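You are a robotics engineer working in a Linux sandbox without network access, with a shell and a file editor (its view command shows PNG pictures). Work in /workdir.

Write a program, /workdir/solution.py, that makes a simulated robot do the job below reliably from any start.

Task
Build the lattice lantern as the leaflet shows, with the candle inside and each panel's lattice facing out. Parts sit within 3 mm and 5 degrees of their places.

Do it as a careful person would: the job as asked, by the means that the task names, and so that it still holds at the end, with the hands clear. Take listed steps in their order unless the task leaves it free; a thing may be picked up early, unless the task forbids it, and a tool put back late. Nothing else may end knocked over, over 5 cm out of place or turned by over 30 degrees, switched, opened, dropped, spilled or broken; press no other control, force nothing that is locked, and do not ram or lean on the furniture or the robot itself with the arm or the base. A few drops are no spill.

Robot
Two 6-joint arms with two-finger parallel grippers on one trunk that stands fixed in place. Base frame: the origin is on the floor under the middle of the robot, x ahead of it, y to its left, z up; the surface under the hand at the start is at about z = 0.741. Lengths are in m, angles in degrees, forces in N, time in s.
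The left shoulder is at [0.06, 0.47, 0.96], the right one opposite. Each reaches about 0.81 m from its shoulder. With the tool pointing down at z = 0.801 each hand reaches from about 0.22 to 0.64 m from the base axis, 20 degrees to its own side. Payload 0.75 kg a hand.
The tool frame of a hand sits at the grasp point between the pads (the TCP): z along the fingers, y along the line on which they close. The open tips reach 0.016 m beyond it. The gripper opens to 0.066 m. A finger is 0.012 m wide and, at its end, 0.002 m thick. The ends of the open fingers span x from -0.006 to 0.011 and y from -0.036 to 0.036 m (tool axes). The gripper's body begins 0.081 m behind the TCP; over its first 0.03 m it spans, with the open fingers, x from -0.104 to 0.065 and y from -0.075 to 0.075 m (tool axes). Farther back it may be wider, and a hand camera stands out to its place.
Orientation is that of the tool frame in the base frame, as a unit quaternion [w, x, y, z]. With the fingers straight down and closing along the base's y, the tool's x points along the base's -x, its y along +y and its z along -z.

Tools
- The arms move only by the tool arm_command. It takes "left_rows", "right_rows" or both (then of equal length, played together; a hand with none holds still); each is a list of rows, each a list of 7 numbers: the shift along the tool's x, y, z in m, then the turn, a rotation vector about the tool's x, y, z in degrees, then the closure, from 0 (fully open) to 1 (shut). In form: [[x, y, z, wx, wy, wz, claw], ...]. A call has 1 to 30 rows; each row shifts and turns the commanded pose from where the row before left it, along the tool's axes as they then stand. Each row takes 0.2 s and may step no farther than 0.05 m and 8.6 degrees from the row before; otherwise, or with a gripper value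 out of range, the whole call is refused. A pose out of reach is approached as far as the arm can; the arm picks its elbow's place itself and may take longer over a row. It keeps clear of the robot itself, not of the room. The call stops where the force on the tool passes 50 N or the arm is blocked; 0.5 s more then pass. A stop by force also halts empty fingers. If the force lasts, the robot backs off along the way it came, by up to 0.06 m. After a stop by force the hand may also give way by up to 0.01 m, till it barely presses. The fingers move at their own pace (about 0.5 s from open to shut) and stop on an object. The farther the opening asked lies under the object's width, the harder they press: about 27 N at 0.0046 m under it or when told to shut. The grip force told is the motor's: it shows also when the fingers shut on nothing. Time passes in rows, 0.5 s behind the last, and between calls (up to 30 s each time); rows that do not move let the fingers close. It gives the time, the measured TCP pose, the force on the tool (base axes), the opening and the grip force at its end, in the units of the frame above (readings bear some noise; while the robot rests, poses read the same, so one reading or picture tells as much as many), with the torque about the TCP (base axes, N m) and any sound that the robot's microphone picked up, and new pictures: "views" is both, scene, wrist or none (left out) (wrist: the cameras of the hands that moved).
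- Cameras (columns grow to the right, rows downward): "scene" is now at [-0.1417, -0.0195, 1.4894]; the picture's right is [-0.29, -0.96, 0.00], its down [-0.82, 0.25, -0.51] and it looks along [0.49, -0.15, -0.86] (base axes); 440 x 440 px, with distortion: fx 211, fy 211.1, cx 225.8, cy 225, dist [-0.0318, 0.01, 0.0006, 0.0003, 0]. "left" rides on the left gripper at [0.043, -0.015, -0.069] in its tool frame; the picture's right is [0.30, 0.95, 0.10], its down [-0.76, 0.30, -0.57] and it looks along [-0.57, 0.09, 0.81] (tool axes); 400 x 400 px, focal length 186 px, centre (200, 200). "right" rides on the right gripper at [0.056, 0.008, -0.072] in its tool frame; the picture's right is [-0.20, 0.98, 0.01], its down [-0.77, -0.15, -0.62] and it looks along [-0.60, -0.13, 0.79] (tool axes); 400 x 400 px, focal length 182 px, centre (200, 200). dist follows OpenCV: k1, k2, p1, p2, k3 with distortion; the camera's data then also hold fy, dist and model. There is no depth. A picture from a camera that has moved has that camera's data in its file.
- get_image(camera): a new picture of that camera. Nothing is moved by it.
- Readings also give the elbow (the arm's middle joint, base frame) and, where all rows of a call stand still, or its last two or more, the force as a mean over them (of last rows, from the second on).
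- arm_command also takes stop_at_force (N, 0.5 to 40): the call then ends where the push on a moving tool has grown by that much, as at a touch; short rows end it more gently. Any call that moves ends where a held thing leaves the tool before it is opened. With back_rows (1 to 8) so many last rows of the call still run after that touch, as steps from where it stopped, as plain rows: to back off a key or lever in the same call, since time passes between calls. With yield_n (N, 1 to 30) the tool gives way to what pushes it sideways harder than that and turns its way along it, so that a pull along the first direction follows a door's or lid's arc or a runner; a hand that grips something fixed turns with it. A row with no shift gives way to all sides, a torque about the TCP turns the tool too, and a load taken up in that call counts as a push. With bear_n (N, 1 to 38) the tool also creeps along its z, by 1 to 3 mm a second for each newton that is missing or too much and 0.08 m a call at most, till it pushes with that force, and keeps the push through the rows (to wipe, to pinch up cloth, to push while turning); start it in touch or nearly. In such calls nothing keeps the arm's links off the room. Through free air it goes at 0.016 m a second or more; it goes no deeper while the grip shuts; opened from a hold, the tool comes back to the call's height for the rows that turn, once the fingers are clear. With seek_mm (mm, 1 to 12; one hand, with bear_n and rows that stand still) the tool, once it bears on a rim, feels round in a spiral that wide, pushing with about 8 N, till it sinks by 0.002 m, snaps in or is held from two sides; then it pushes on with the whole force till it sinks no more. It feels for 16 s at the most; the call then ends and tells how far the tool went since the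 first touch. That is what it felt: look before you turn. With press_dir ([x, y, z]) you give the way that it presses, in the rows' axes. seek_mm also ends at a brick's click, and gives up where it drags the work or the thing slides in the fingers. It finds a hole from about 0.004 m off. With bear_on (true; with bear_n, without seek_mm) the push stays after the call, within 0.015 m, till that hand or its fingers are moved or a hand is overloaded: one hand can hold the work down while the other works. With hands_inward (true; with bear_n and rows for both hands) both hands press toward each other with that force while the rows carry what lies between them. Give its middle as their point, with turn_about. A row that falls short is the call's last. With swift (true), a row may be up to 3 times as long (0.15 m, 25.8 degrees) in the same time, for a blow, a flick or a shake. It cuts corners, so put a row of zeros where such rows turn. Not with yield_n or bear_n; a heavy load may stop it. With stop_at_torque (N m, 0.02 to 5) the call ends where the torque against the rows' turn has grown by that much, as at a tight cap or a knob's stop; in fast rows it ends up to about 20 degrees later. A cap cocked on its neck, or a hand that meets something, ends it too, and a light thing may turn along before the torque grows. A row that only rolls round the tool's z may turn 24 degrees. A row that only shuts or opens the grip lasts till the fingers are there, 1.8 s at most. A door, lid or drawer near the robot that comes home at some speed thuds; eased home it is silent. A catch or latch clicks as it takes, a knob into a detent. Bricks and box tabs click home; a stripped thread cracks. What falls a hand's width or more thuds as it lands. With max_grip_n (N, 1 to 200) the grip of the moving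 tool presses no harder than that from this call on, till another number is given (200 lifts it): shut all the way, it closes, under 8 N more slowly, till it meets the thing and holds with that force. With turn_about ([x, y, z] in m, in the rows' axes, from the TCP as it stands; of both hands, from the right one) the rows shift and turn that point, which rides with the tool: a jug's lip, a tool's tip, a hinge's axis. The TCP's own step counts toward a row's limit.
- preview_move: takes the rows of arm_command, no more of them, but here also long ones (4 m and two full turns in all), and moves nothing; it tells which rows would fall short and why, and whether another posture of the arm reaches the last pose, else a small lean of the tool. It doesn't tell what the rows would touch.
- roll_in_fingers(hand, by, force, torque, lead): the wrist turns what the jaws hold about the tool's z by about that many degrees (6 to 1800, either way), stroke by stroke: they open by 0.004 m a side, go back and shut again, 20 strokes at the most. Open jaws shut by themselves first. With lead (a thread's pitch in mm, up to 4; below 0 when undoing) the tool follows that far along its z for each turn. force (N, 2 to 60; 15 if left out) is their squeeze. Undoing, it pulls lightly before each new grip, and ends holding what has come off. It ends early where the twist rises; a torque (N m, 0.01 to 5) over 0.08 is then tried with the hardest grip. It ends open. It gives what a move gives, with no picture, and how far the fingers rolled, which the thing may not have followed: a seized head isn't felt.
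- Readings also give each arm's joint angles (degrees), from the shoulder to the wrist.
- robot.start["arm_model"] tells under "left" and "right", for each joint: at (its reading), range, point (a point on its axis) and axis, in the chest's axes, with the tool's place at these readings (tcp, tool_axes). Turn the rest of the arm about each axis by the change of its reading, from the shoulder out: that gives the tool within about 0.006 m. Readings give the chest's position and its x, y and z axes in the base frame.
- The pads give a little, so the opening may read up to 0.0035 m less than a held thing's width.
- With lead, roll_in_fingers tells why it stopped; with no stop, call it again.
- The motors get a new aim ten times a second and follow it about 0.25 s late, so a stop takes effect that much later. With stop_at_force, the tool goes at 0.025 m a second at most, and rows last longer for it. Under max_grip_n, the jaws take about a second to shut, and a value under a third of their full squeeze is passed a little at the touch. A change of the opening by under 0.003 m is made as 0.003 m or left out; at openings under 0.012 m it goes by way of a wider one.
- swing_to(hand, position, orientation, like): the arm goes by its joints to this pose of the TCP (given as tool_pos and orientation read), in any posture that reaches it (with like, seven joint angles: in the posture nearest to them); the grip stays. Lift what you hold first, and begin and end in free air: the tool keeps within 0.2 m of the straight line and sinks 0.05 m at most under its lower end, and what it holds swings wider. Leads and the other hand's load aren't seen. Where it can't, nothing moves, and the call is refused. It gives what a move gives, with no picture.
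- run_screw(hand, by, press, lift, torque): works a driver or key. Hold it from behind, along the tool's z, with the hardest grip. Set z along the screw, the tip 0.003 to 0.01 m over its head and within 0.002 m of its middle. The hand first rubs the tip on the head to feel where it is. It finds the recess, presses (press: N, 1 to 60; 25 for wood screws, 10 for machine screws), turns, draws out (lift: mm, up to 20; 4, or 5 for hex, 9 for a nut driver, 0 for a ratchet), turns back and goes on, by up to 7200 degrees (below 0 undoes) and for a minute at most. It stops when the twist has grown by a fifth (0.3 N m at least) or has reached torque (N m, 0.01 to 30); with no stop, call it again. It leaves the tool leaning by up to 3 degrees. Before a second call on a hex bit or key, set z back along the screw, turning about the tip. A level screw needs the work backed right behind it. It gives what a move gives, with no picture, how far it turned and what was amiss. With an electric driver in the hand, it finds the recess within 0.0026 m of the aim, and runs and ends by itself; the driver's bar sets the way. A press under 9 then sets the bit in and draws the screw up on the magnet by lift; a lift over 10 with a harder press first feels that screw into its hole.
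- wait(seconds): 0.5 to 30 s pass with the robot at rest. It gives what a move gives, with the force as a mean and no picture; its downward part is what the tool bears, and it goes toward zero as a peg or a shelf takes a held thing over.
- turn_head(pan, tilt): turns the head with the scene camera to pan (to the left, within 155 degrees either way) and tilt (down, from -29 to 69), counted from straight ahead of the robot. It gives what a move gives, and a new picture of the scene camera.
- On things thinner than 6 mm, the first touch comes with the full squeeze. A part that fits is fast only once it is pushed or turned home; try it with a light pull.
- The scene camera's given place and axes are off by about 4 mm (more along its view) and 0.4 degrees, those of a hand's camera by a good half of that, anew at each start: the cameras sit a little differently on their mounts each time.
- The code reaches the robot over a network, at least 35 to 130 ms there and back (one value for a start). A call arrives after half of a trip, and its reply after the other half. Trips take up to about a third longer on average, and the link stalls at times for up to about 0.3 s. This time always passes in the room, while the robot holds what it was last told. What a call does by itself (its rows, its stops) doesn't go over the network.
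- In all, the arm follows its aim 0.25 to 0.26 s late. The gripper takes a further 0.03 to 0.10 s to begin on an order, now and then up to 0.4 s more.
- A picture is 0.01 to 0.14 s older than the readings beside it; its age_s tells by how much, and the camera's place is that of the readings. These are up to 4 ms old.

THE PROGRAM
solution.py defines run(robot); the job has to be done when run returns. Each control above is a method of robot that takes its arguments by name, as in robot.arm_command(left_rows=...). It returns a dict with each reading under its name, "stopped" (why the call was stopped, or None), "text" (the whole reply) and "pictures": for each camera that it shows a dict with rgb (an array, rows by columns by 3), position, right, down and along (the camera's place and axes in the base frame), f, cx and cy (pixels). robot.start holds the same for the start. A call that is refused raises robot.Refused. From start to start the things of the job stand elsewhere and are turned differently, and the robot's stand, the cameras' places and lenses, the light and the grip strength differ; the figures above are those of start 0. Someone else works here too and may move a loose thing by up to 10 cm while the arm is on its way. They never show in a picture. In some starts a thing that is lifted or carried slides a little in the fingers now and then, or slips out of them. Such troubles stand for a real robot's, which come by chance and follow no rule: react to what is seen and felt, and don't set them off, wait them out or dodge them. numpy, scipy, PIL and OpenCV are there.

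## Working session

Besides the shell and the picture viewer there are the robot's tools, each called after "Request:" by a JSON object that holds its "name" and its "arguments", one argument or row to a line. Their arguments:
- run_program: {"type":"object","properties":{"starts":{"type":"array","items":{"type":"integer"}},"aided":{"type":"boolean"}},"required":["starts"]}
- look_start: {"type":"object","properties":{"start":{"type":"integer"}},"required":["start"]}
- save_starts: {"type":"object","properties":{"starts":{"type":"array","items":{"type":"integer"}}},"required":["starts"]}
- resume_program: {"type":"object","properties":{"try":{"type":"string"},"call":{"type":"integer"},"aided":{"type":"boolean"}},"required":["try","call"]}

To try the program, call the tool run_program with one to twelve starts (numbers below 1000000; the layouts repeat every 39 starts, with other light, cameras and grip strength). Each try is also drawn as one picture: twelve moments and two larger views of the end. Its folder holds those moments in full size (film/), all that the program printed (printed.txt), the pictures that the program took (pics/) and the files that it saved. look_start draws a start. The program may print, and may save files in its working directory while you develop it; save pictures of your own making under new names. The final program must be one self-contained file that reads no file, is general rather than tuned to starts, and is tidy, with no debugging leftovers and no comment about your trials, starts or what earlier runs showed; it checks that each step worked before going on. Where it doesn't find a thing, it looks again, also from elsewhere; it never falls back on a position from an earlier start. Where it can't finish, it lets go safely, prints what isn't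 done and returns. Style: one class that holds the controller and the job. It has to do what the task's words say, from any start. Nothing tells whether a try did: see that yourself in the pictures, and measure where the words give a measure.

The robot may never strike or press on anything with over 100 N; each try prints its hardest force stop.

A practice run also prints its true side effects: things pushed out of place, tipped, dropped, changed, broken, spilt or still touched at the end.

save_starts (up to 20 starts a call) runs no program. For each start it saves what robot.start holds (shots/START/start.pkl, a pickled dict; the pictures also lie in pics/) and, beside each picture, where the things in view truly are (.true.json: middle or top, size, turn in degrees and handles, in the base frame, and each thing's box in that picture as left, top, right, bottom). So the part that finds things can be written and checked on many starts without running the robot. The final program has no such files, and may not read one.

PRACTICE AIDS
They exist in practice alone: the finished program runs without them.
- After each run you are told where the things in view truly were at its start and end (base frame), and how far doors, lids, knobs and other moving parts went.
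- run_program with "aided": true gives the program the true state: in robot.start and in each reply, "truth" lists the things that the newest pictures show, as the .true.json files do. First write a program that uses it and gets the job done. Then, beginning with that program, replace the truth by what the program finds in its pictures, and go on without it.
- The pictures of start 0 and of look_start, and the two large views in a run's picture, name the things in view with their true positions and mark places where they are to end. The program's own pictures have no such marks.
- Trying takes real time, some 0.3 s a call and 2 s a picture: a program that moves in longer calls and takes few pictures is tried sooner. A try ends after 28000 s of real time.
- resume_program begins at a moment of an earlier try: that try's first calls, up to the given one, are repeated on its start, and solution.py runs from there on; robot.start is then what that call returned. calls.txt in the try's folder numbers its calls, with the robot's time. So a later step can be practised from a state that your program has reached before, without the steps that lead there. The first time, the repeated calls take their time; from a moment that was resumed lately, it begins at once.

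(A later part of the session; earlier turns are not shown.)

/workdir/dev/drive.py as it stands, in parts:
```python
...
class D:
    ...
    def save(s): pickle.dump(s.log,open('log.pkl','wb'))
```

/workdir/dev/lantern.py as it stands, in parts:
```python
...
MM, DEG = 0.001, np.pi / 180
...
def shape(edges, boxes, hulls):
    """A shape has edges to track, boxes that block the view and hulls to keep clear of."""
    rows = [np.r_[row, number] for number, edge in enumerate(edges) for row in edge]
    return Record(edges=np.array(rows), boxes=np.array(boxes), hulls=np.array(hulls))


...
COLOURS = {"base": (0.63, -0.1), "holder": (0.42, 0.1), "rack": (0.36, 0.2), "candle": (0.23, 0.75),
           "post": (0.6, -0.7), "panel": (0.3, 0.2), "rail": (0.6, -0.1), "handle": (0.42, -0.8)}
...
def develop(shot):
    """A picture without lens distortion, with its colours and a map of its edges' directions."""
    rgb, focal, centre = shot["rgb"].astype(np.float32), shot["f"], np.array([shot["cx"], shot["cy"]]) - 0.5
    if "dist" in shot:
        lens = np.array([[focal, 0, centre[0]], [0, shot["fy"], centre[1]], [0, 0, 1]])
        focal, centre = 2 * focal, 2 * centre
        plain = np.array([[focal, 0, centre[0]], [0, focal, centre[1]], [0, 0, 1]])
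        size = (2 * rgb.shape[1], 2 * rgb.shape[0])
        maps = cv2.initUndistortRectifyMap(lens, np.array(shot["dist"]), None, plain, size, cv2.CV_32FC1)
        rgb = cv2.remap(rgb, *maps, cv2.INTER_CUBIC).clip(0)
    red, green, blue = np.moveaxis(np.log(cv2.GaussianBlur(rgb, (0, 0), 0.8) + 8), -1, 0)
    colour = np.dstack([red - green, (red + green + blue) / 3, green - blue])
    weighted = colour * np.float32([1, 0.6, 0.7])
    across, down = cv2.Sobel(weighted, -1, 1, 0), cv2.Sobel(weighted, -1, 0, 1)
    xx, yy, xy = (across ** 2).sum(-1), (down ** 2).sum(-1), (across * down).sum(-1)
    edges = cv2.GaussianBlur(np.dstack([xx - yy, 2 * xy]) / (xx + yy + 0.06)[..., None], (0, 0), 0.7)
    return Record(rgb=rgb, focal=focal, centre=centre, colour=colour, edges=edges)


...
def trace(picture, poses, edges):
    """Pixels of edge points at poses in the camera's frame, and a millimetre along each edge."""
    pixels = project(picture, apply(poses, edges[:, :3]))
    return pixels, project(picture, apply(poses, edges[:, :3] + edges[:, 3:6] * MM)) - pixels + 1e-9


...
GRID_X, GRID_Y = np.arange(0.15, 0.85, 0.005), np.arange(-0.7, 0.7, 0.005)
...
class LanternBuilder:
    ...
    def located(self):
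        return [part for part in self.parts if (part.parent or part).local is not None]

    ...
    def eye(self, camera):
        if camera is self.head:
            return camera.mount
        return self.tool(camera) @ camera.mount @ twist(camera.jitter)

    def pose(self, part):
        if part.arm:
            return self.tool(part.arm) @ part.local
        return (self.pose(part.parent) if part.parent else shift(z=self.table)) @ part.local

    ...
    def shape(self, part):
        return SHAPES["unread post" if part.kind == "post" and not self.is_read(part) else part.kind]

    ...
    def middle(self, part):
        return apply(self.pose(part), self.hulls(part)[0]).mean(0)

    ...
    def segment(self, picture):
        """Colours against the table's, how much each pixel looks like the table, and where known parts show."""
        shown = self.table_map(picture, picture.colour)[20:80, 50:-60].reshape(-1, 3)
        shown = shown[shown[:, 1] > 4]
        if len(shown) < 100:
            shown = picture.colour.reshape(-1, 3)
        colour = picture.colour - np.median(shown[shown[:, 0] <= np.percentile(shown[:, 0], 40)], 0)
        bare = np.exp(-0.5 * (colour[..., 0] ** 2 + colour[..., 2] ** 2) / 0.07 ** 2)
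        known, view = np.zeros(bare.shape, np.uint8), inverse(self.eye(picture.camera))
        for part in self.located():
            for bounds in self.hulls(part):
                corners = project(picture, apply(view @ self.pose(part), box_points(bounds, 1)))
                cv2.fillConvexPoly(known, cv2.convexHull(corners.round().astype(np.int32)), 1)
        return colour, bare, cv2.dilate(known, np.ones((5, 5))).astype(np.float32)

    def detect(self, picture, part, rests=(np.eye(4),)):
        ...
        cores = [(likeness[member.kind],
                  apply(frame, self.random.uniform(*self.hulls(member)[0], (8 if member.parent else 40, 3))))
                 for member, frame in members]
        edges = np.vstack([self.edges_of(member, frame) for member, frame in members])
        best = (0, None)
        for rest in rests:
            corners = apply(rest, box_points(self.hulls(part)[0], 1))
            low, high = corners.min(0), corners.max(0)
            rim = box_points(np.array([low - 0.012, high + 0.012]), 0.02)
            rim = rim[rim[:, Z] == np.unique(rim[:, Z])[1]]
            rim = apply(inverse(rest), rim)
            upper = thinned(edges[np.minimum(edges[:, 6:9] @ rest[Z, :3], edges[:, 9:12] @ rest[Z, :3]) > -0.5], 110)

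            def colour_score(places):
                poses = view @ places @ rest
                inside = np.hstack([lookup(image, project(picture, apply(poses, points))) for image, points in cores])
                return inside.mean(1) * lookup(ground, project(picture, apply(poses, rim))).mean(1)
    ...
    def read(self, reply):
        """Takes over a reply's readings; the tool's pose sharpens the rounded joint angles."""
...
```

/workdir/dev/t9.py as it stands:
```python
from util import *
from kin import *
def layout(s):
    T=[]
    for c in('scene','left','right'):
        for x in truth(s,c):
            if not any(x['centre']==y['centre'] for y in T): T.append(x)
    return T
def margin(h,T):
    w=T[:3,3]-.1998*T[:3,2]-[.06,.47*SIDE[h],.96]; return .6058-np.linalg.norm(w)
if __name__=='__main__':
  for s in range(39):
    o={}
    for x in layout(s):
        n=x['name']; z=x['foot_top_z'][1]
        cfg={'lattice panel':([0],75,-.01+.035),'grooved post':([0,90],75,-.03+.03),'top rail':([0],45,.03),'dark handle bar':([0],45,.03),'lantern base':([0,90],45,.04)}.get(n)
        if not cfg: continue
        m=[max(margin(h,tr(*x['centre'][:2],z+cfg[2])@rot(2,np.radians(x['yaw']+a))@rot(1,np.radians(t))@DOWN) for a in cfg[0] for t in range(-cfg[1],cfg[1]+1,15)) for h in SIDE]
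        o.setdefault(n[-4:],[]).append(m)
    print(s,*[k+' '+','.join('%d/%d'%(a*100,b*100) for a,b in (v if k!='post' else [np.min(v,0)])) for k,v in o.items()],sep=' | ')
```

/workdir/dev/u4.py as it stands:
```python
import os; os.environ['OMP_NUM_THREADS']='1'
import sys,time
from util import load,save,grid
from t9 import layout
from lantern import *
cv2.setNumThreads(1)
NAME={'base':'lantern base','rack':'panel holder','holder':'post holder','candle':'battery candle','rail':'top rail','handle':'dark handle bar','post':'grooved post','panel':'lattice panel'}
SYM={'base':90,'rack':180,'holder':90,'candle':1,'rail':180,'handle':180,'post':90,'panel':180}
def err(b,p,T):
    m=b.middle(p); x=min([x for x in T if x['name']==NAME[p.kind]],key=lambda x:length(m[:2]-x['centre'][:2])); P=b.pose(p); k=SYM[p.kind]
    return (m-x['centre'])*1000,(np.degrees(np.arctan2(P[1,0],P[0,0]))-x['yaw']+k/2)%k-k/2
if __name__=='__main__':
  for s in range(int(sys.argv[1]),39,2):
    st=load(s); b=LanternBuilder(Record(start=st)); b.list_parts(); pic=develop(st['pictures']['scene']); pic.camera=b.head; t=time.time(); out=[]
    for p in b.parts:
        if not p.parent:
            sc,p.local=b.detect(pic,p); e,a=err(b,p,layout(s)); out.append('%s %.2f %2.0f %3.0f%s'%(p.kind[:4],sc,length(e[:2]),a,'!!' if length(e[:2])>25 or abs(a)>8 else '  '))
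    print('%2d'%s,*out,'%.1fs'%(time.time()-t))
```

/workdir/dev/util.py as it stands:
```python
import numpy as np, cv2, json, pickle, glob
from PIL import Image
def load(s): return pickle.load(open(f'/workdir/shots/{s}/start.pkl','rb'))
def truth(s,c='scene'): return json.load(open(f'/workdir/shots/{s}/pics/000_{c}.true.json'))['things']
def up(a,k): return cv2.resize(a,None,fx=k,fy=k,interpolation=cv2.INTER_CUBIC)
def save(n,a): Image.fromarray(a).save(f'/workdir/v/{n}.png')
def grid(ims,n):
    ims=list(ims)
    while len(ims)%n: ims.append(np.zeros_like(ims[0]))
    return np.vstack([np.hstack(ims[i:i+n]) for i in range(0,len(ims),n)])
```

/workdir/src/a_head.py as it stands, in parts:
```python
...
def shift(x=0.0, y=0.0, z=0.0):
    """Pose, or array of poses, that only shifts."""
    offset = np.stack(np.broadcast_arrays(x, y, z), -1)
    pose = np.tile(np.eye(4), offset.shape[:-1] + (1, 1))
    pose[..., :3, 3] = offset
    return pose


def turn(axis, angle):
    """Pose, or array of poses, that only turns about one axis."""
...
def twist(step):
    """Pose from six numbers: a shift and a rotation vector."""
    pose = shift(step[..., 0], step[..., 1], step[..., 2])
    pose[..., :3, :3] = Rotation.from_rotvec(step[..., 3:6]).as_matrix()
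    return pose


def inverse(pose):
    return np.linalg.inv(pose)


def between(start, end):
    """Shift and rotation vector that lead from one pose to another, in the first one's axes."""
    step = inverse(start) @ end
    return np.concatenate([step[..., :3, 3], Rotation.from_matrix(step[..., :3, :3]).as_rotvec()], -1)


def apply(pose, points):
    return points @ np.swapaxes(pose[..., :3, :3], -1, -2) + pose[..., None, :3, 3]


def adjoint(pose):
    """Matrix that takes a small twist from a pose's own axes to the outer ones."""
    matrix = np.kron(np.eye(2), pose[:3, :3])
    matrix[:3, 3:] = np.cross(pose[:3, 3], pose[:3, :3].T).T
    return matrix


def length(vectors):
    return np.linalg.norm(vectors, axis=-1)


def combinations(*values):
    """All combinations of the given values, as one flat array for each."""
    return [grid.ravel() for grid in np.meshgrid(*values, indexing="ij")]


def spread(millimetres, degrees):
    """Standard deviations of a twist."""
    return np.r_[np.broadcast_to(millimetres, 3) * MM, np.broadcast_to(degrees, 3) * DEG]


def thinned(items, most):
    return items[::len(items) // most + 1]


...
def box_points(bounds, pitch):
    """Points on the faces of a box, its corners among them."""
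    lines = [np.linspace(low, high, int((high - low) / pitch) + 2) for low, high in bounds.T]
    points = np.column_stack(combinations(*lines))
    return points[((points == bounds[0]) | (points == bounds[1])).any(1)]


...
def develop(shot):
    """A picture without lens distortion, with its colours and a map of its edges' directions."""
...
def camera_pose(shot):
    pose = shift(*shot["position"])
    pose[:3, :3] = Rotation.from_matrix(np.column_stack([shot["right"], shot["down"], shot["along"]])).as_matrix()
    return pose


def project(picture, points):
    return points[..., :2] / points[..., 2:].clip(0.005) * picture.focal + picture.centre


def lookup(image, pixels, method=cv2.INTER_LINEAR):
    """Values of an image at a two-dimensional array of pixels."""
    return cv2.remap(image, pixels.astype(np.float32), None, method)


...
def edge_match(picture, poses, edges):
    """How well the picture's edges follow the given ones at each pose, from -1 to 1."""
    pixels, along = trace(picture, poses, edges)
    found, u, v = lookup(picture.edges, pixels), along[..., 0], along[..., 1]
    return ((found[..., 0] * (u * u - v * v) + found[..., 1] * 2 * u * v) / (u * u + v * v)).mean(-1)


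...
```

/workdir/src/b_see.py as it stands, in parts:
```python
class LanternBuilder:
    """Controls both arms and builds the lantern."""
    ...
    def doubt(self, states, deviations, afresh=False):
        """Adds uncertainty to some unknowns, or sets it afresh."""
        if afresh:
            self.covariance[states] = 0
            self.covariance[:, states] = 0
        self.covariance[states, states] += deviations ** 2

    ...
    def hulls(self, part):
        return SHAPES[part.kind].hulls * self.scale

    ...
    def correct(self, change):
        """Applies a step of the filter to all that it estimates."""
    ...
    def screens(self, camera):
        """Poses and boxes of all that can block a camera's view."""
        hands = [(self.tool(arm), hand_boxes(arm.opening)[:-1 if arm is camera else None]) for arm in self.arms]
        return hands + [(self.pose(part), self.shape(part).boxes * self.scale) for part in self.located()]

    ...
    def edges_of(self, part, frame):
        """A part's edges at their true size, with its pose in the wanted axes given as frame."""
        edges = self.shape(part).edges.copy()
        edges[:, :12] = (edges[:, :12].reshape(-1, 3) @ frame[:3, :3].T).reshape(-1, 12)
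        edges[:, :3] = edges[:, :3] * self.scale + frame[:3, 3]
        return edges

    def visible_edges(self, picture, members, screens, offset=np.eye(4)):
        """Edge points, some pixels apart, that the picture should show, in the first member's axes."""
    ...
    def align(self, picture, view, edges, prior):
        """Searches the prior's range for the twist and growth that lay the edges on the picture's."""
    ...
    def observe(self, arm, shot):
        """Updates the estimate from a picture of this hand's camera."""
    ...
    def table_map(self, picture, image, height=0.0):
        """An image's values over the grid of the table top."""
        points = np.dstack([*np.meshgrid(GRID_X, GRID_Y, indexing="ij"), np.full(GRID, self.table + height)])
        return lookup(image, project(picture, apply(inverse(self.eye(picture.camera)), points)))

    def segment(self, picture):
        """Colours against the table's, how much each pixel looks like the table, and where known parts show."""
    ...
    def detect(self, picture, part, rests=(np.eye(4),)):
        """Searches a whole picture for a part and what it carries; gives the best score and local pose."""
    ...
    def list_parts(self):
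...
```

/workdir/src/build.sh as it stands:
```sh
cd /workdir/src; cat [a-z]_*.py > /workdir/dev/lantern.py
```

View /workdir/v/a.png

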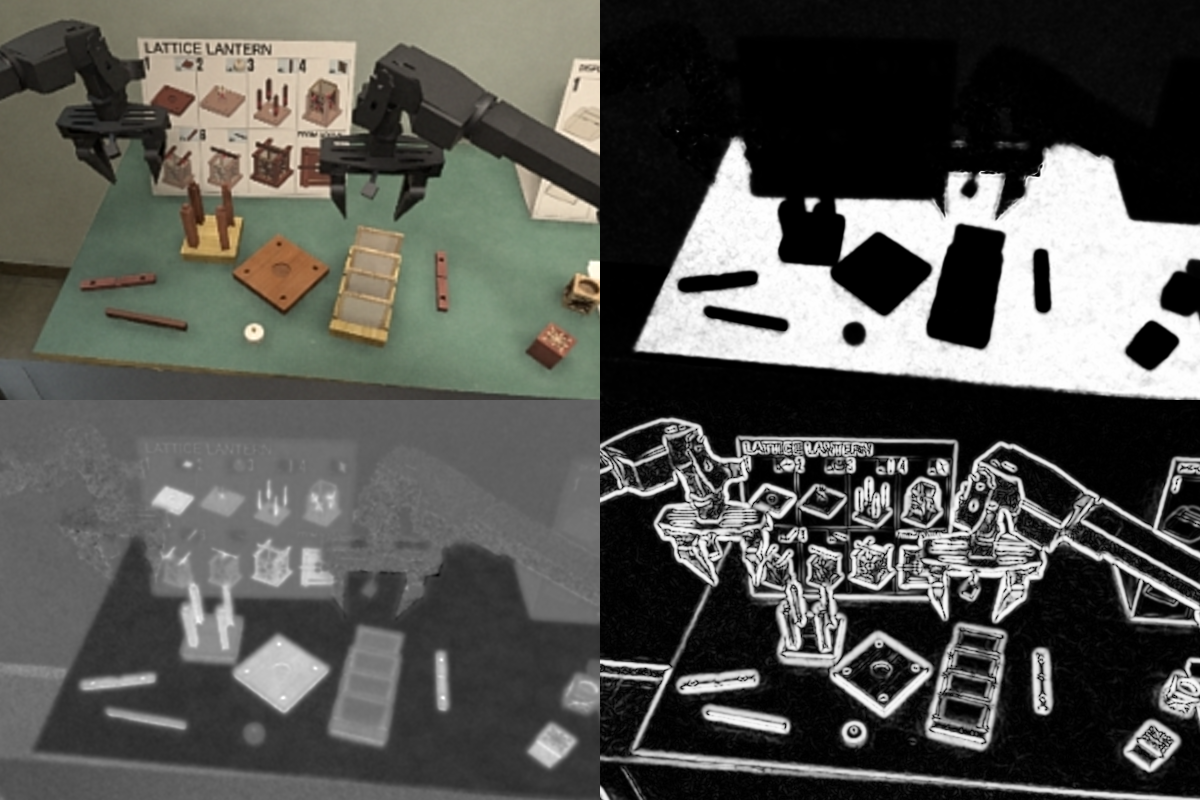

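```bash
cd /workdir/src; cat > /workdir/dev/ed.py <<'E'
import glob
def sub(old,new):
    hits=[f for f in sorted(glob.glob('/workdir/src/[a-z]_*.py')) if old in open(f).read()]
    assert len(hits)==1 and open(hits[0]).read().count(old)==1,(hits,old[:80])
    s=open(hits[0]).read(); open(hits[0],'w').write(s.replace(old,new)); build()
def redef(new):
    """Replace the def(s) of the same name and indentation."""
    import re
    new=new.strip('\n')+'\n'; ind=re.match(' *',new).group(); name=re.search(r'def (\w+)\(',new).group(1)
    pat=re.compile(r'^%sdef %s\(.*\n(?:(?:%s .*)?\n)*'%(ind,name,ind),re.M)
    for f in sorted(glob.glob('/workdir/src/[a-z]_*.py')):
        s=open(f).read(); m=pat.search(s)
        if m:
            tail=len(m.group())-len(m.group().rstrip('\n'))
            open(f,'w').write(s[:m.start()]+new+'\n'*(tail-1)+s[m.end():]); return build()
    raise KeyError(name)
def undef(name,ind='    '):
    redef(ind+'def %s(): XX'%name); sub(ind+'def %s(): XX\n\n'%name+('' if ind else '\n'),'')
def build(): open('/workdir/dev/lantern.py','w').write(''.join(open(f).read() for f in sorted(glob.glob('/workdir/src/[a-z]_*.py'))))
E
cd ../dev; python - <<'E'
from ed import *
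sub("""    edges = cv2.GaussianBlur(np.dstack([xx - yy, 2 * xy]) / (xx + yy + 0.06)[..., None], (0, 0), 0.7)""",
"""    peak = cv2.dilate(xx + yy, np.ones((3, 3)))
    edges = cv2.GaussianBlur(np.dstack([xx - yy, 2 * xy]) / (peak + 0.05)[..., None], (0, 0), 0.7)""")
sub("bare = np.exp(-0.5 * (colour[..., 0] ** 2 + colour[..., 2] ** 2) / 0.07 ** 2)","bare = np.exp(-0.5 * (colour[..., 0] ** 2 + colour[..., 2] ** 2) / 0.12 ** 2)")
sub("[low - 0.012, high + 0.012]), 0.02)","[low - 0.017, high + 0.017]), 0.025)")
E
sed -i "s/if x\['name'\]==NAME\[p.kind\]\],key/if x['name']==NAME[p.kind]] or T,key/" u4.py; (python u4.py 0 >o0 & python u4.py 1 > o1; wait); cat o0 o1
```

```text
 0 base 0.19 15   1   rack 0.20 306  70!! hold 0.16 12 -10!! cand 0.33 158  -0!! rail 0.16  6  -0   rail 0.11 251 -49!! hand 0.18 15  -1   2.5s
 2 base 0.22 28 -34!! rack 0.24 59  28!! hold 0.16  8  15!! cand 0.24 563   0!! rail 0.20 201 -65!! rail 0.22 16  -0   hand 0.16 805 -77!! 2.5s
 4 base 0.33 13  -1   rack 0.29  6  -0   hold 0.17  9   5   cand 0.31 469  -0!! rail 0.33  4  -1   rail 0.22 224 -19!! hand 0.20 443  83!! 2.5s
 6 base 0.34 20  -0   rack 0.29 33  18!! hold 0.13 50  21!! cand 0.38 17   0   rail 0.29 12  -2   rail 0.29 13   0   hand 0.17 220 -88!! 2.4s
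 8 base 0.36 18   1   rack 0.31 22  -1   hold 0.20  7  12!! cand 0.31 17  -0   rail 0.24  7  -1   rail 0.22 16   0   hand 0.20 14  -1   2.4s
10 base 0.29 22   1   rack 0.23 15  22!! hold 0.14 17  15!! cand 0.29 23  -0   rail 0.17 19  -2   rail 0.20 13   3   hand 0.15 17  -0   2.4s
12 base 0.23 14  -1   rack 0.25 38   0!! hold 0.21 23  11!! cand 0.33 13   0   rail 0.22  9  -2   rail 0.24  9   1   hand 0.19 18  -0   2.5s
14 base 0.22 22 -45!! rack 0.23 34  20!! hold 0.16 35  26!! cand 0.36 15   0   rail 0.25  3  -0   rail 0.26 603  62!! hand 0.18 802 -75!! 2.5s
16 base 0.32 12   0   rack 0.27 26  20!! hold 0.14 50  34!! cand 0.36 11  -0   rail 0.31  5  -1   rail 0.27  7   1   hand 0.16 117  76!! 2.6s
18 base 0.28  5   3   rack 0.21 53  15!! hold 0.17 11   5   cand 0.26 890   0!! rail 0.20 13  -2   rail 0.23  1   2   hand 0.21 17  -1   2.5s
20 base 0.25 33 -34!! rack 0.22 26   2!! hold 0.13 26  -9!! cand 0.35 23   0   rail 0.23 138  89!! rail 0.22 13   2   hand 0.16 176 -78!! 2.5s
22 base 0.26 26   0!! rack 0.25 22  31!! hold 0.13 21 -33!! cand 0.36 19  -0   rail 0.26 10  -1   rail 0.22 582 -26!! hand 0.18 842  40!! 2.4s
24 base 0.29 24   1   rack 0.27 32  18!! hold 0.18  6  12!! cand 0.33 26   0!! rail 0.23 12  -1   rail 0.25 12   2   hand 0.20 732 -85!! 2.4s
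26 base 0.27 12  -0   rack 0.25 35  28!! hold 0.17 15  -0   cand 0.37 15  -0   rail 0.28  3  -1   rail 0.24 13  -1   hand 0.23  9  -0   2.4s
28 base 0.28 24 -32!! rack 0.26 33  31!! hold 0.15 41 -30!! cand 0.27 20   0   rail 0.23 151 -81!! rail 0.23  8   1   hand 0.16 244  81!! 2.4s
30 base 0.27 31 -29!! rack 0.29 21  -1   hold 0.15 84  -0!! cand 0.31 21   0   rail 0.28  6   1   rail 0.21 91   4!! hand 0.19 608   4!! 2.7s
32 base 0.22 21   6   rack 0.23 26  23!! hold 0.17 25 -31!! cand 0.37 18  -0   rail 0.25  8  -2   rail 0.23  9   2   hand 0.18 11  -0   2.5s
34 base 0.26 15  -1   rack 0.26 32   1!! hold 0.18 13  13!! cand 0.37 17  -0   rail 0.28 11  -3   rail 0.25 172  80!! hand 0.18 604  20!! 2.4s
36 base 0.37 12  -1   rack 0.31  9   6   hold 0.13 18  12!! cand 0.38 13  -0   rail 0.28  5   0   rail 0.26  8   1   hand 0.19 341 -34!! 2.2s
38 base 0.35 25  -1!! rack 0.24 13 -24!! hold 0.18 36  23!! cand 0.33 21   0   rail 0.18 26  -2!! rail 0.16 27   0!! hand 0.19  9   1   2.3s
 1 base 0.30  1  -4   rack 0.24 16  -0   hold 0.16 73  18!! cand 0.30  9   0   rail 0.18 21  -1   rail 0.18 479 -15!! hand 0.16 11  -0   2.5s
 3 base 0.32 10   0   rack 0.24 34  16!! hold 0.15 38  40!! cand 0.39 21   0   rail 0.22 25   2!! rail 0.13 373 -31!! hand 0.20 310  29!! 2.4s
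 5 base 0.26 41  -2!! rack 0.22 18  12!! hold 0.18 24 -30!! cand 0.34 34   0!! rail 0.26 16  -2   rail 0.19 15 -75!! hand 0.21 46  -0!! 2.4s
 7 base 0.37 17   2   rack 0.27 26  21!! hold 0.13 34 -35!! cand 0.39 12  -0   rail 0.33 14   0   rail 0.29  7  -0   hand 0.19  7   0   2.8s
 9 base 0.26 27  -2!! rack 0.22 42  38!! hold 0.18  2  13!! cand 0.33 23   0   rail 0.23 12  -2   rail 0.22 16   0   hand 0.16 595  17!! 2.5s
11 base 0.39 24   1   rack 0.27 21  -2   hold 0.18 34  12!! cand 0.33 30  -0!! rail 0.21 16  -0   rail 0.23 13   2   hand 0.21 16   0   2.2s
13 base 0.30  9  -1   rack 0.26  9   0   hold 0.11 30   9!! cand 0.24 19  -0   rail 0.16 17  -1   rail 0.17 19   1   hand 0.18 204  21!! 2.4s
15 base 0.36 22   0   rack 0.29 12  17!! hold 0.14 18 -30!! cand 0.33 19   0   rail 0.24  8  -1   rail 0.17 29  12!! hand 0.19 209  -0!! 2.4s
17 base 0.38 27   0!! rack 0.30 19   6   hold 0.14 12  34!! cand 0.33 26   0!! rail 0.25 22  -3   rail 0.13 363 -36!! hand 0.17 209  -9!! 2.5s
19 base 0.22  5  -1   rack 0.23 35 -19!! hold 0.12 30  44!! cand 0.31 11   0   rail 0.26  4  -3   rail 0.24 47   3!! hand 0.21 465  71!! 2.7s
21 base 0.30 17   1   rack 0.25 24  29!! hold 0.17 45   8!! cand 0.38 17  -0   rail 0.30 11   0   rail 0.31 13   2   hand 0.19 141 -52!! 2.3s
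23 base 0.29 10   2   rack 0.27 17   1   hold 0.19 39  10!! cand 0.42 18   0   rail 0.30  6   1   rail 0.22 348 -76!! hand 0.17 500  54!! 2.3s
25 base 0.31 25  -0!! rack 0.26 16   4   hold 0.17  4  11!! cand 0.37 25   0   rail 0.26 21  -1   rail 0.26 653  85!! hand 0.19 760  21!! 2.3s
27 base 0.26 28 -45!! rack 0.27 60 -72!! hold 0.12 40  19!! cand 0.33 23   0   rail 0.26  8  -0   rail 0.21 265  73!! hand 0.21 273 -77!! 2.6s
29 base 0.30 12  -3   rack 0.26 31  24!! hold 0.16 190  10!! cand 0.36 12  -0   rail 0.31  9   1   rail 0.28  3   2   hand 0.19 224  88!! 2.4s
31 base 0.22 39  24!! rack 0.25 13  23!! hold 0.16  6   5   cand 0.33 193  -0!! rail 0.30 21   0   rail 0.25 11  -0   hand 0.16 580 -75!! 2.4s
33 base 0.29 24  -1   rack 0.27 113   1!! hold 0.18  7  -8!! cand 0.35 28  -0!! rail 0.28 17   1   rail 0.26 21   1   hand 0.18 310  86!! 2.5s
35 base 0.30 14   1   rack 0.24 33  21!! hold 0.16 13   1   cand 0.32 20   0   rail 0.20  9  -1   rail 0.20  9   1   hand 0.19 18  -0   2.4s
37 base 0.17 28 -44!! rack 0.25 36  26!! hold 0.14 17  -9!! cand 0.32 19  -0   rail 0.18 145 -90!! rail 0.17 146 -27!! hand 0.16  6  -0   2.5s
```

```bash
cd /workdir/dev; python - <<'E'
from ed import *
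sub("np.dstack([xx - yy, 2 * xy]) / (peak","np.dstack([yy - xx, -2 * xy]) / (peak")
s=open('u4.py').read()
s=s[:s.index("if __name__")]+'''if __name__=='__main__':
  good={}
  for s in range(int(sys.argv[1]),39,2):
    st=load(s); b=LanternBuilder(Record(start=st)); b.list_parts(); pic=develop(st['pictures']['scene']); pic.camera=b.head; t=time.time(); out=[]
    for p in b.parts:
        if not p.parent:
            sc,p.local=b.detect(pic,p); e,a=err(b,p,layout(s))
            if length(e[:2])>28 or abs(a)>7: out.append('%s %.2f %2.0f %3.0f'%(p.kind[:4],sc,length(e[:2]),a))
            else: good.setdefault(p.kind,[]).append([sc,*e[:2],a])
    if out: print('%2d'%s,*out)
  for k,v in good.items(): print(k,np.sort(np.array(v)[:,0])[[0,1,2,9]].round(2),np.mean(v,0)[1:].round(1),np.std(v,0)[1:].round(1))
'''
open('u4.py','w').write(s)
E
(python u4.py 0 >o0 & python u4.py 1 > o1; wait); cat o0 o1
```

```text
 2 rack 0.28  5   8
 4 rail 0.22 220 -17
 8 hold 0.39  6   9
14 hold 0.26 32  31 hand 0.33 467  13
22 rail 0.38 44   4
32 hold 0.22 12  10
38 hold 0.37 32  20
base [0.39 0.41 0.41 0.56] [-1.7 -0.  -0. ] [5.3 4.8 0.7]
rack [0.27 0.29 0.31 0.38] [-2.8 -0.7 -0.5] [5.6 5.4 2.2]
holder [0.26 0.26 0.3  0.37] [-0.3  0.1  0.6] [6.2 6.  2.4]
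candle [0.58 0.64 0.7  0.76] [-1.5 -0.1 -0.1] [4.4 4.3 0.3]
rail [0.31 0.36 0.38 0.43] [-0.7 -0.6  0.2] [4.8 4.9 0.7]
handle [0.37 0.37 0.4  0.51] [-0.4  1.2 -0.9] [5.1 5.6 1. ]
 3 rail 0.13 427 -30 hand 0.26 430   8
11 hold 0.42 30   4
13 hold 0.31 34  16
17 rail 0.10 493 -20
21 hold 0.33 44  -2
23 hold 0.50 40  -5 rail 0.35 47   0
27 hold 0.32 45   2
29 hold 0.33 39  13
37 rail 0.18 52   0
base [0.27 0.36 0.4  0.59] [0.4 0.5 0. ] [9.5 5.5 0.5]
rack [0.27 0.28 0.29 0.38] [-1.4 -1.4  0.5] [8.7 6.2 2.3]
holder [0.25 0.27 0.31 0.37] [2.6 1.2 1.4] [9.  6.9 2.7]
candle [0.55 0.59 0.67 0.81] [-0.5  0.3 -0. ] [8.3 5.6 0.3]
rail [0.19 0.29 0.32 0.45] [ 0.1 -0.2  0.3] [9.3 5.7 0.6]
handle [0.28 0.33 0.36 0.46] [-0.6  2.1 -0.5] [9.4 6.1 1.1]
```

```bash
cd /workdir/dev; python - <<'E'
from ed import *
redef('''
    def detect(self, picture, part, rest=np.eye(4)):
        """Searches a picture for a lost part, with all it carries, that rests on the table in this way.

        Gives the best score, and the local pose and the growth that belong to it.
        """
        colour, bare, known = self.segment(picture)
        ground, family = np.maximum(bare, 0.7 * known), self.family(part)
        unlike = np.min([length((colour[..., :2] - np.float32(COLOURS[kind])) / np.float32([0.16, 0.5]))
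                         for kind in {member.kind for member in family}], 0)
        likeness = np.exp(-0.5 * unlike ** 2) * (1 - bare) * (1 - known)
        frames = [member.local if member.parent else np.eye(4) for member in family]
        edges = np.vstack([self.edges_of(member, rest @ frame) for member, frame in zip(family, frames)])
        core = thinned(edges[:, :3] - 3 * MM * (edges[:, 6:9] + edges[:, 9:12]), 70)
        upper = thinned(edges[np.minimum(edges[:, 8], edges[:, 11]) > -0.5], 110)
        corners = apply(rest, box_points(self.hulls(part)[0], 1))
        rim = box_points(np.array([corners.min(0) - 0.017, corners.max(0) + 0.017]), 0.025)
        rim = rim[rim[:, Z] == np.unique(rim[:, Z])[1]]
        view = inverse(self.eye(picture.camera)) @ shift(z=self.table)

        def colour_match(places):
            return (lookup(likeness, project(picture, apply(view @ places, core))).mean(1)
                    * lookup(ground, project(picture, apply(view @ places, rim))).mean(1))

        likely = cv2.blur(self.table_map(picture, likeness, corners[:, Z].mean()), (3, 3))
        spots = np.argwhere(likely[:120:2, ::2] > 0.15) * 2
        best = (0, None, 0)
        if not len(spots):
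            return best
        index, yaws = combinations(np.arange(len(spots)), np.arange(0, 360 if family[5:] else 180, 7.5) * DEG)
        places = shift(GRID_X[spots[index, 0]], GRID_Y[spots[index, 1]]) @ turn(Z, yaws)
        scores = np.hstack([colour_match(chunk) for chunk in np.array_split(places, len(places) // 4000 + 1)])
        places = places[np.argsort(-scores)[:2500]]
        scores = colour_match(places) * (0.3 + edge_match(picture, view @ places, upper))
        prior = np.diag([*spread((7, 7, 0), (0, 0, 5)) ** 2, self.covariance[1, 1]])
        prior[:6, :6] = adjoint(inverse(rest)) @ prior[:6, :6] @ adjoint(inverse(rest)).T
        for _ in range(8):
            place = places[scores.argmax()]
            scores[length(between(place, places) / spread(16, 12)) < 1] = -1
            part.local = place @ rest
            shown = self.visible_edges(picture, family, self.screens(picture.camera))
            part.local = None
            if len(shown) > 12:
                step = self.align(picture, view @ place @ rest, shown, prior)
                local = place @ rest @ twist(step)
                grown = local[None] @ np.diag([1 + step[6]] * 3 + [1])
                score = colour_match(grown @ inverse(rest)) * edge_match(picture, view @ grown, shown)
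                best = max(best, (score[0], local, step[6]), key=lambda found: found[0])
        return best
''')
s=open('u4.py').read()
s=s.replace("sc,p.local=b.detect(pic,p); e,a","sc,p.local,g=b.detect(pic,p)\n            if p.kind=='base': b.scale*=1+g; b.covariance[1,1]=.02**2; good.setdefault('s',[]).append([0,100*(b.scale-[x for x in layout(s) if x['name']=='panel holder'][0]['size'][0]/.22)])\n            e,a")
open('u4.py','w').write(s)
E
time (python u4.py 0 >o0 & python u4.py 1 > o1; wait); cat o0 o1
```

```text
14 hold 0.11 43 -17
38 hold 0.16 36  15
s [0. 0. 0. 0.] [49.9] [2.2]
base [0.15 0.17 0.2  0.25] [-1.2 -0.1 -0.1] [4.8 3.8 0.4]
rack [0.15 0.16 0.17 0.21] [-1.8  0.8  0.1] [5.  3.9 0.4]
holder [0.12 0.13 0.14 0.17] [-1.1 -0.6  0.1] [5.  4.8 0.7]
candle [0.23 0.28 0.28 0.37] [-1.6 -0.2 -0.1] [4.5 4.3 0.3]
rail [0.16 0.18 0.2  0.22] [-1.  -0.2 -0.2] [4.2 4.8 0.5]
handle [0.15 0.19 0.23 0.28] [-0.6  0.6  0. ] [4.5 4.7 0.4]
 3 rail 0.00 388  11 hand 0.14 371   8
11 hold 0.25 38   4
13 hold 0.11 33  15
17 rail 0.02 419  17
21 hold 0.16 44  -1
23 hold 0.25 43  -7
27 hold 0.16 52 -13
29 hold 0.16 41  13
s [0. 0. 0. 0.] [50.] [2.3]
base [0.16 0.19 0.2  0.26] [0.1 0.5 0.1] [9.2 5.1 0.5]
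rack [0.14 0.16 0.17 0.21] [-0.4  0.7  0.3] [8.2 5.5 0.6]
holder [0.14 0.15 0.16 0.17] [1.9 0.2 0.2] [9.  6.6 0.9]
candle [0.26 0.28 0.28 0.39] [-0.8  0.2 -0.1] [8.3 5.5 0.3]
rail [0.07 0.09 0.17 0.23] [0.  0.6 0. ] [8.6 5.3 0.6]
handle [0.15 0.17 0.21 0.28] [-0.  -0.5 -0.1] [8.8 5.9 0.5]
real	0m56.598s
user	1m47.478s
sys	0m0.317s
```

```bash
cd /workdir/dev; sed -i "s#\['size'\]\[0\]/.22#['size'][1]/.22#" u4.py; cat > draw.py <<'E'
from lantern import *
def draw(b,pic,k=3,parts=None,raw=False):
    im=cv2.resize(pic.rgb.clip(0,255).astype(np.uint8),None,fx=k,fy=k,interpolation=cv2.INTER_CUBIC)
    if raw: return im
    sc=b.screens(pic.camera)
    for p in parts or b.located():
        e=b.visible_edges(pic,[p],sc)
        for u in trace(pic,inverse(b.eye(pic.camera))@b.pose(p),e)[0]:
            x,y=((u+.5)*k-.5).round().astype(int); im[y:y+1+(k>3),x:x+1+(k>3)]=(255,0,255) if p.misses else (0,255,255)
    return im
def crop(b,pic,point,half,k=3,**kw):
    u=project(pic,apply(inverse(b.eye(pic.camera)),np.array([point])))[0].clip(half,pic.rgb.shape[0]-half).astype(int)*k
    return draw(b,pic,k,**kw)[u[1]-half*k:u[1]+half*k,u[0]-half*k:u[0]+half*k]
E
cat > u5.py <<'E'
from u4 import *
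from draw import *
ims=[]
for s in (14,38,11,13,21,23,27,29):
    st=load(s); b=LanternBuilder(Record(start=st)); b.list_parts(); pic=develop(st['pictures']['scene']); pic.camera=b.head
    for p in b.parts[:3]: sc,p.local,g=b.detect(pic,p)
    ims.append(crop(b,pic,b.middle(p),60,3))
save('a',grid(ims,4))
E
python u5.py
```

```text
(no output)
```

View /workdir/v/a.png

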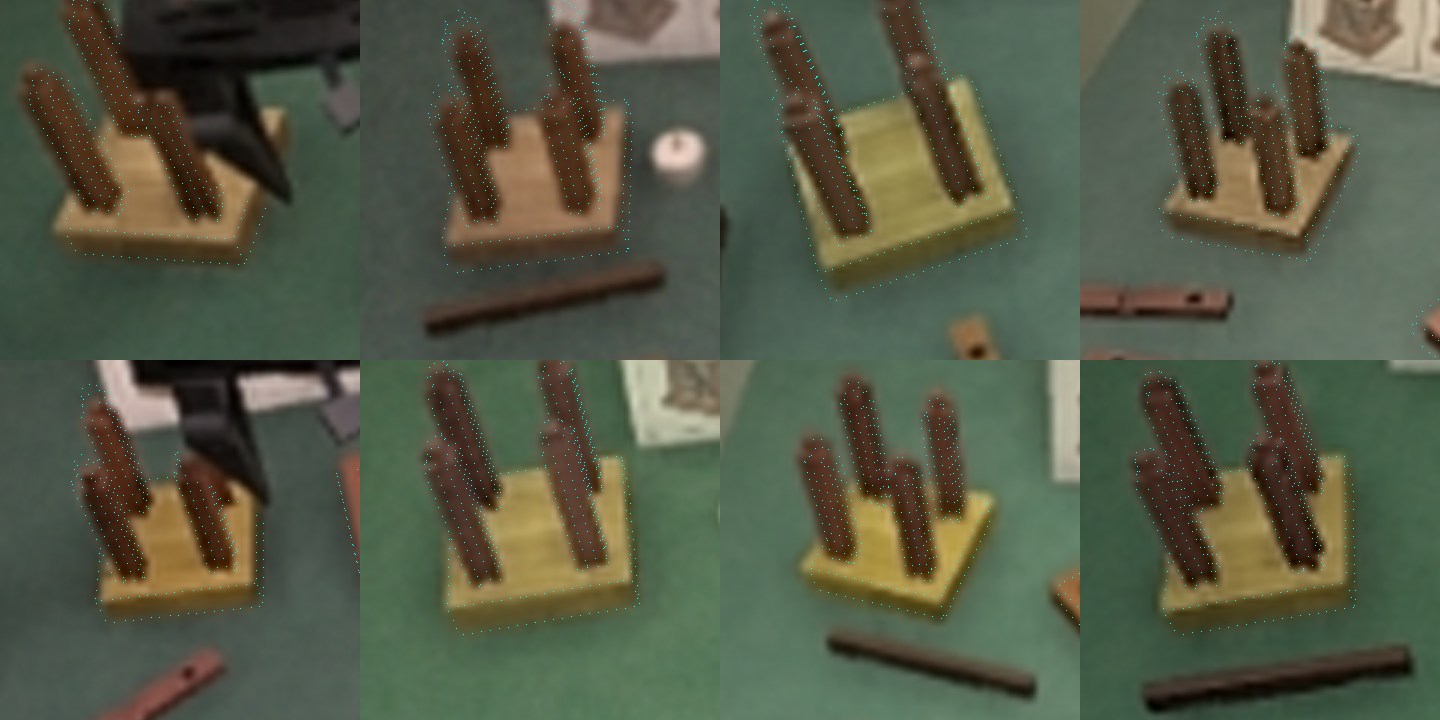

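```bash
cd /workdir/dev; cat > u6.py <<'E'
from u4 import *
from draw import *
import pickle
np.set_printoptions(precision=2,suppress=True,linewidth=200)
class B(LanternBuilder):
    stats=[]
    def track(s,pic,p,sc):
        s.cur=p; return super().track(pic,p,sc)
    def fit_edges(s,pic,view,e,*a):
        f=super().fit_edges(pic,view,e,*a); s.stats.append((s.cur.kind,len(e),f.support,f.surprise)); return f
def go(s,step=7,quiet=False,B=B):
    L=pickle.load(open(f'../runs/006_start{s}/log.pkl','rb')); b=B(Record(start=L[0][2])); b.list_parts(); T=layout(s)
    r=[r for h,q,r in L if 'scene' in r['pictures']][-1]; b.read(r); b.head.mount=camera_pose(r['pictures']['scene']); pic=develop(r['pictures']['scene']); pic.camera=b.head
    for p in b.parts:
        if not p.parent:
            sc,p.local,g=b.detect(pic,p); b.doubt(p.states,spread((10,10,0),(0,0,2)))
            if p.kind=='base': b.correct(np.eye(len(b.covariance))[1]*g); b.covariance[1,1]=.02**2
    V=[(h,r) for h,q,r in L[1:] if h in r['pictures'] and h!='scene'][::step]; out=[]
    for h,r in V:
        t=time.time(); n=len(b.stats); b.read(r); pic=b.observe(b.arms[h=='right'],r['pictures'][h]); out.append(draw(b,pic,2))
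        if not quiet: print(h[0],'%.1fs'%(time.time()-t),'%.4f %.4f'%(b.table,b.scale),*['%s%d:%.0f/%.0f'%(k[:2],n,100*u,v) for k,n,u,v in b.stats[n:]])
    if not quiet:
      for p in b.parts: e,a=err(b,p,T); print(p.name,e,round(a,1),p.sightings,end='; ')
      for a in b.arms: print('\n',a.offsets/DEG,np.sqrt(np.diag(b.covariance)[a.offset_states])/DEG,pickle.load(open(f'006_start{s}c.pkl','rb'))[2][a.name][0][5:11]/DEG)
    return b,V,out
if __name__=='__main__':
    b,V,out=go(int(sys.argv[1]),9); save('a',grid(out[:1]+out[-1:],2))
E
python u6.py 8
```

```text
l 0.5s 0.7388 0.9387 ba250:100/3 ra107:92/1 pa106:99/4 pa88:100/1 pa56:97/1 ho80:98/1 po118:90/1 po78:80/6 po124:60/5 po131:65/14 ca53:98/0 ha42:82/3
l 0.2s 0.7417 0.9298 ba221:99/4 ra152:99/11 pa58:91/1 pa55:95/0 pa52:96/0 pa54:88/5 ra43:98/1 ca29:96/1 ha22:77/1 po60:97/21 po166:46/4
l 0.1s 0.7393 0.9277 ra214:96/16 pa31:98/1 pa106:99/1 pa88:98/4 pa78:87/0 ba243:100/1 ra131:98/2 ho89:96/0 po90:64/1
l 0.1s 0.7382 0.9281 ba273:100/8 ra152:99/3 pa48:88/7 pa52:100/1 pa23:45/0 ho85:99/0 po25:48/0 ha54:93/1 ca33:95/0
l 0.2s 0.7391 0.9283 ba193:100/1 ra155:99/4 pa17:90/2 ra110:99/1 ho77:99/1 po30:92/3 po89:80/7 po84:73/3 po76:61/2 ca36:96/0
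l 0.1s 0.7353 0.9302 ra225:96/21 pa107:96/3 pa91:96/2 pa72:97/8 pa59:95/4 ba174:100/3 ra134:100/1 ho119:98/1 po28:96/4 po172:59/2
l 0.1s 0.7342 0.9313 ra170:99/2 pa84:94/1 pa47:97/0 pa27:86/0 ba179:100/2 ha114:78/2 ho81:100/1 po61:91/2 po41:91/16 po40:88/6 po91:65/1 ra53:99/2 ca32:96/1 ra42:100/0
l 0.1s 0.7346 0.9318 ba169:100/2 ra93:99/0 ra95:99/1 ha85:86/0 ho54:99/0 po96:76/5 po141:65/1 po21:28/0 ca41:98/0
r 0.2s 0.7354 0.9318 ba179:100/2 ho136:99/0 po117:93/0 po137:90/7 po194:56/13 po177:62/1 ra91:100/2 ra44:98/0 ca34:96/1 ha24:51/0
r 0.2s 0.7364 0.9316 ra43:100/6 pa108:96/6 pa113:93/2 pa125:96/2 pa119:100/4 ba181:100/0 ho64:100/0 po127:70/0 ha26:62/0 ra17:100/0
r 0.1s 0.7366 0.9318 ra179:98/1 pa64:98/0 pa72:94/0 pa64:90/1 pa25:57/1 ba263:100/3 ho78:99/1 po40:99/1 po181:41/0
r 0.1s 0.7366 0.9324 ra259:98/9 pa128:70/2 pa120:95/1 pa144:95/8 pa109:95/1 ba160:99/3 ho60:100/0 po108:73/0 po95:84/0 po76:79/0 po109:71/0 ra24:98/0 ca24:95/0
r 0.1s 0.7369 0.9327 ra82:100/1 pa68:100/2 pa83:98/1 pa102:98/1 pa77:100/3 ba194:100/2 ra79:98/9 ho49:99/0 po103:79/0 po71:80/0 po32:69/0 po115:53/0 ca44:96/1 ha23:77/1
r 0.1s 0.7369 0.9330 ra110:100/5 pa82:99/2 pa110:99/1 pa119:96/1 ba210:100/1 ra143:100/1 ca20:92/0
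r 0.1s 0.7370 0.9330 ra190:98/1 pa78:94/0 pa64:93/0 pa53:70/2 ba227:100/2 ra66:99/0 ho72:100/0 po15:65/0 ca52:90/1
base 1 [-3.42 -3.22 -0.7 ] -0.2 15; rack 1 [-3.91 -1.69 -0.9 ] -0.6 15; holder 1 [-2.71 -3.89 -0.9 ] 0.3 13; panel 1 [-2.77 -3.25 -0.56] -0.4 13; panel 2 [-3.96 -1.96 -0.64] -0.5 12; panel 3 [-3.77 -1.45 -0.59] -0.5 10; panel 4 [-5.67 -1.31 -0.53] -0.7 8; post 1 [-2.95 -3.99  0.16] -0.0 10; post 2 [-2.68 -3.75  0.41] -3.8 7; post 3 [-2.91 -3.58 -0.34] -2.7 7; post 4 [-4.4  -6.    0.31] 23.5 11; candle 1 [-2.84 -2.77 -8.63] -0.4 11; rail 1 [-4.6  -1.49 -0.43] -0.2 7; rail 2 [-1.93 -3.29 -0.43] -0.4 6; handle 1 [ 0.24 13.12 -0.7 ] -0.3 8; 
 [ 0.29 -0.73  0.34 -2.37 -2.28  2.21] [0.24 0.11 0.08 0.03 0.04 0.42] [ 0.8  -0.42  0.31 -2.32 -2.34  1.73]

 [ 0.51 -0.66 -0.03 -2.63 -0.1   0.45] [0.23 0.16 0.13 0.04 0.05 0.42] [ 0.74 -0.44 -0.18 -2.65 -0.11  1.01]
```

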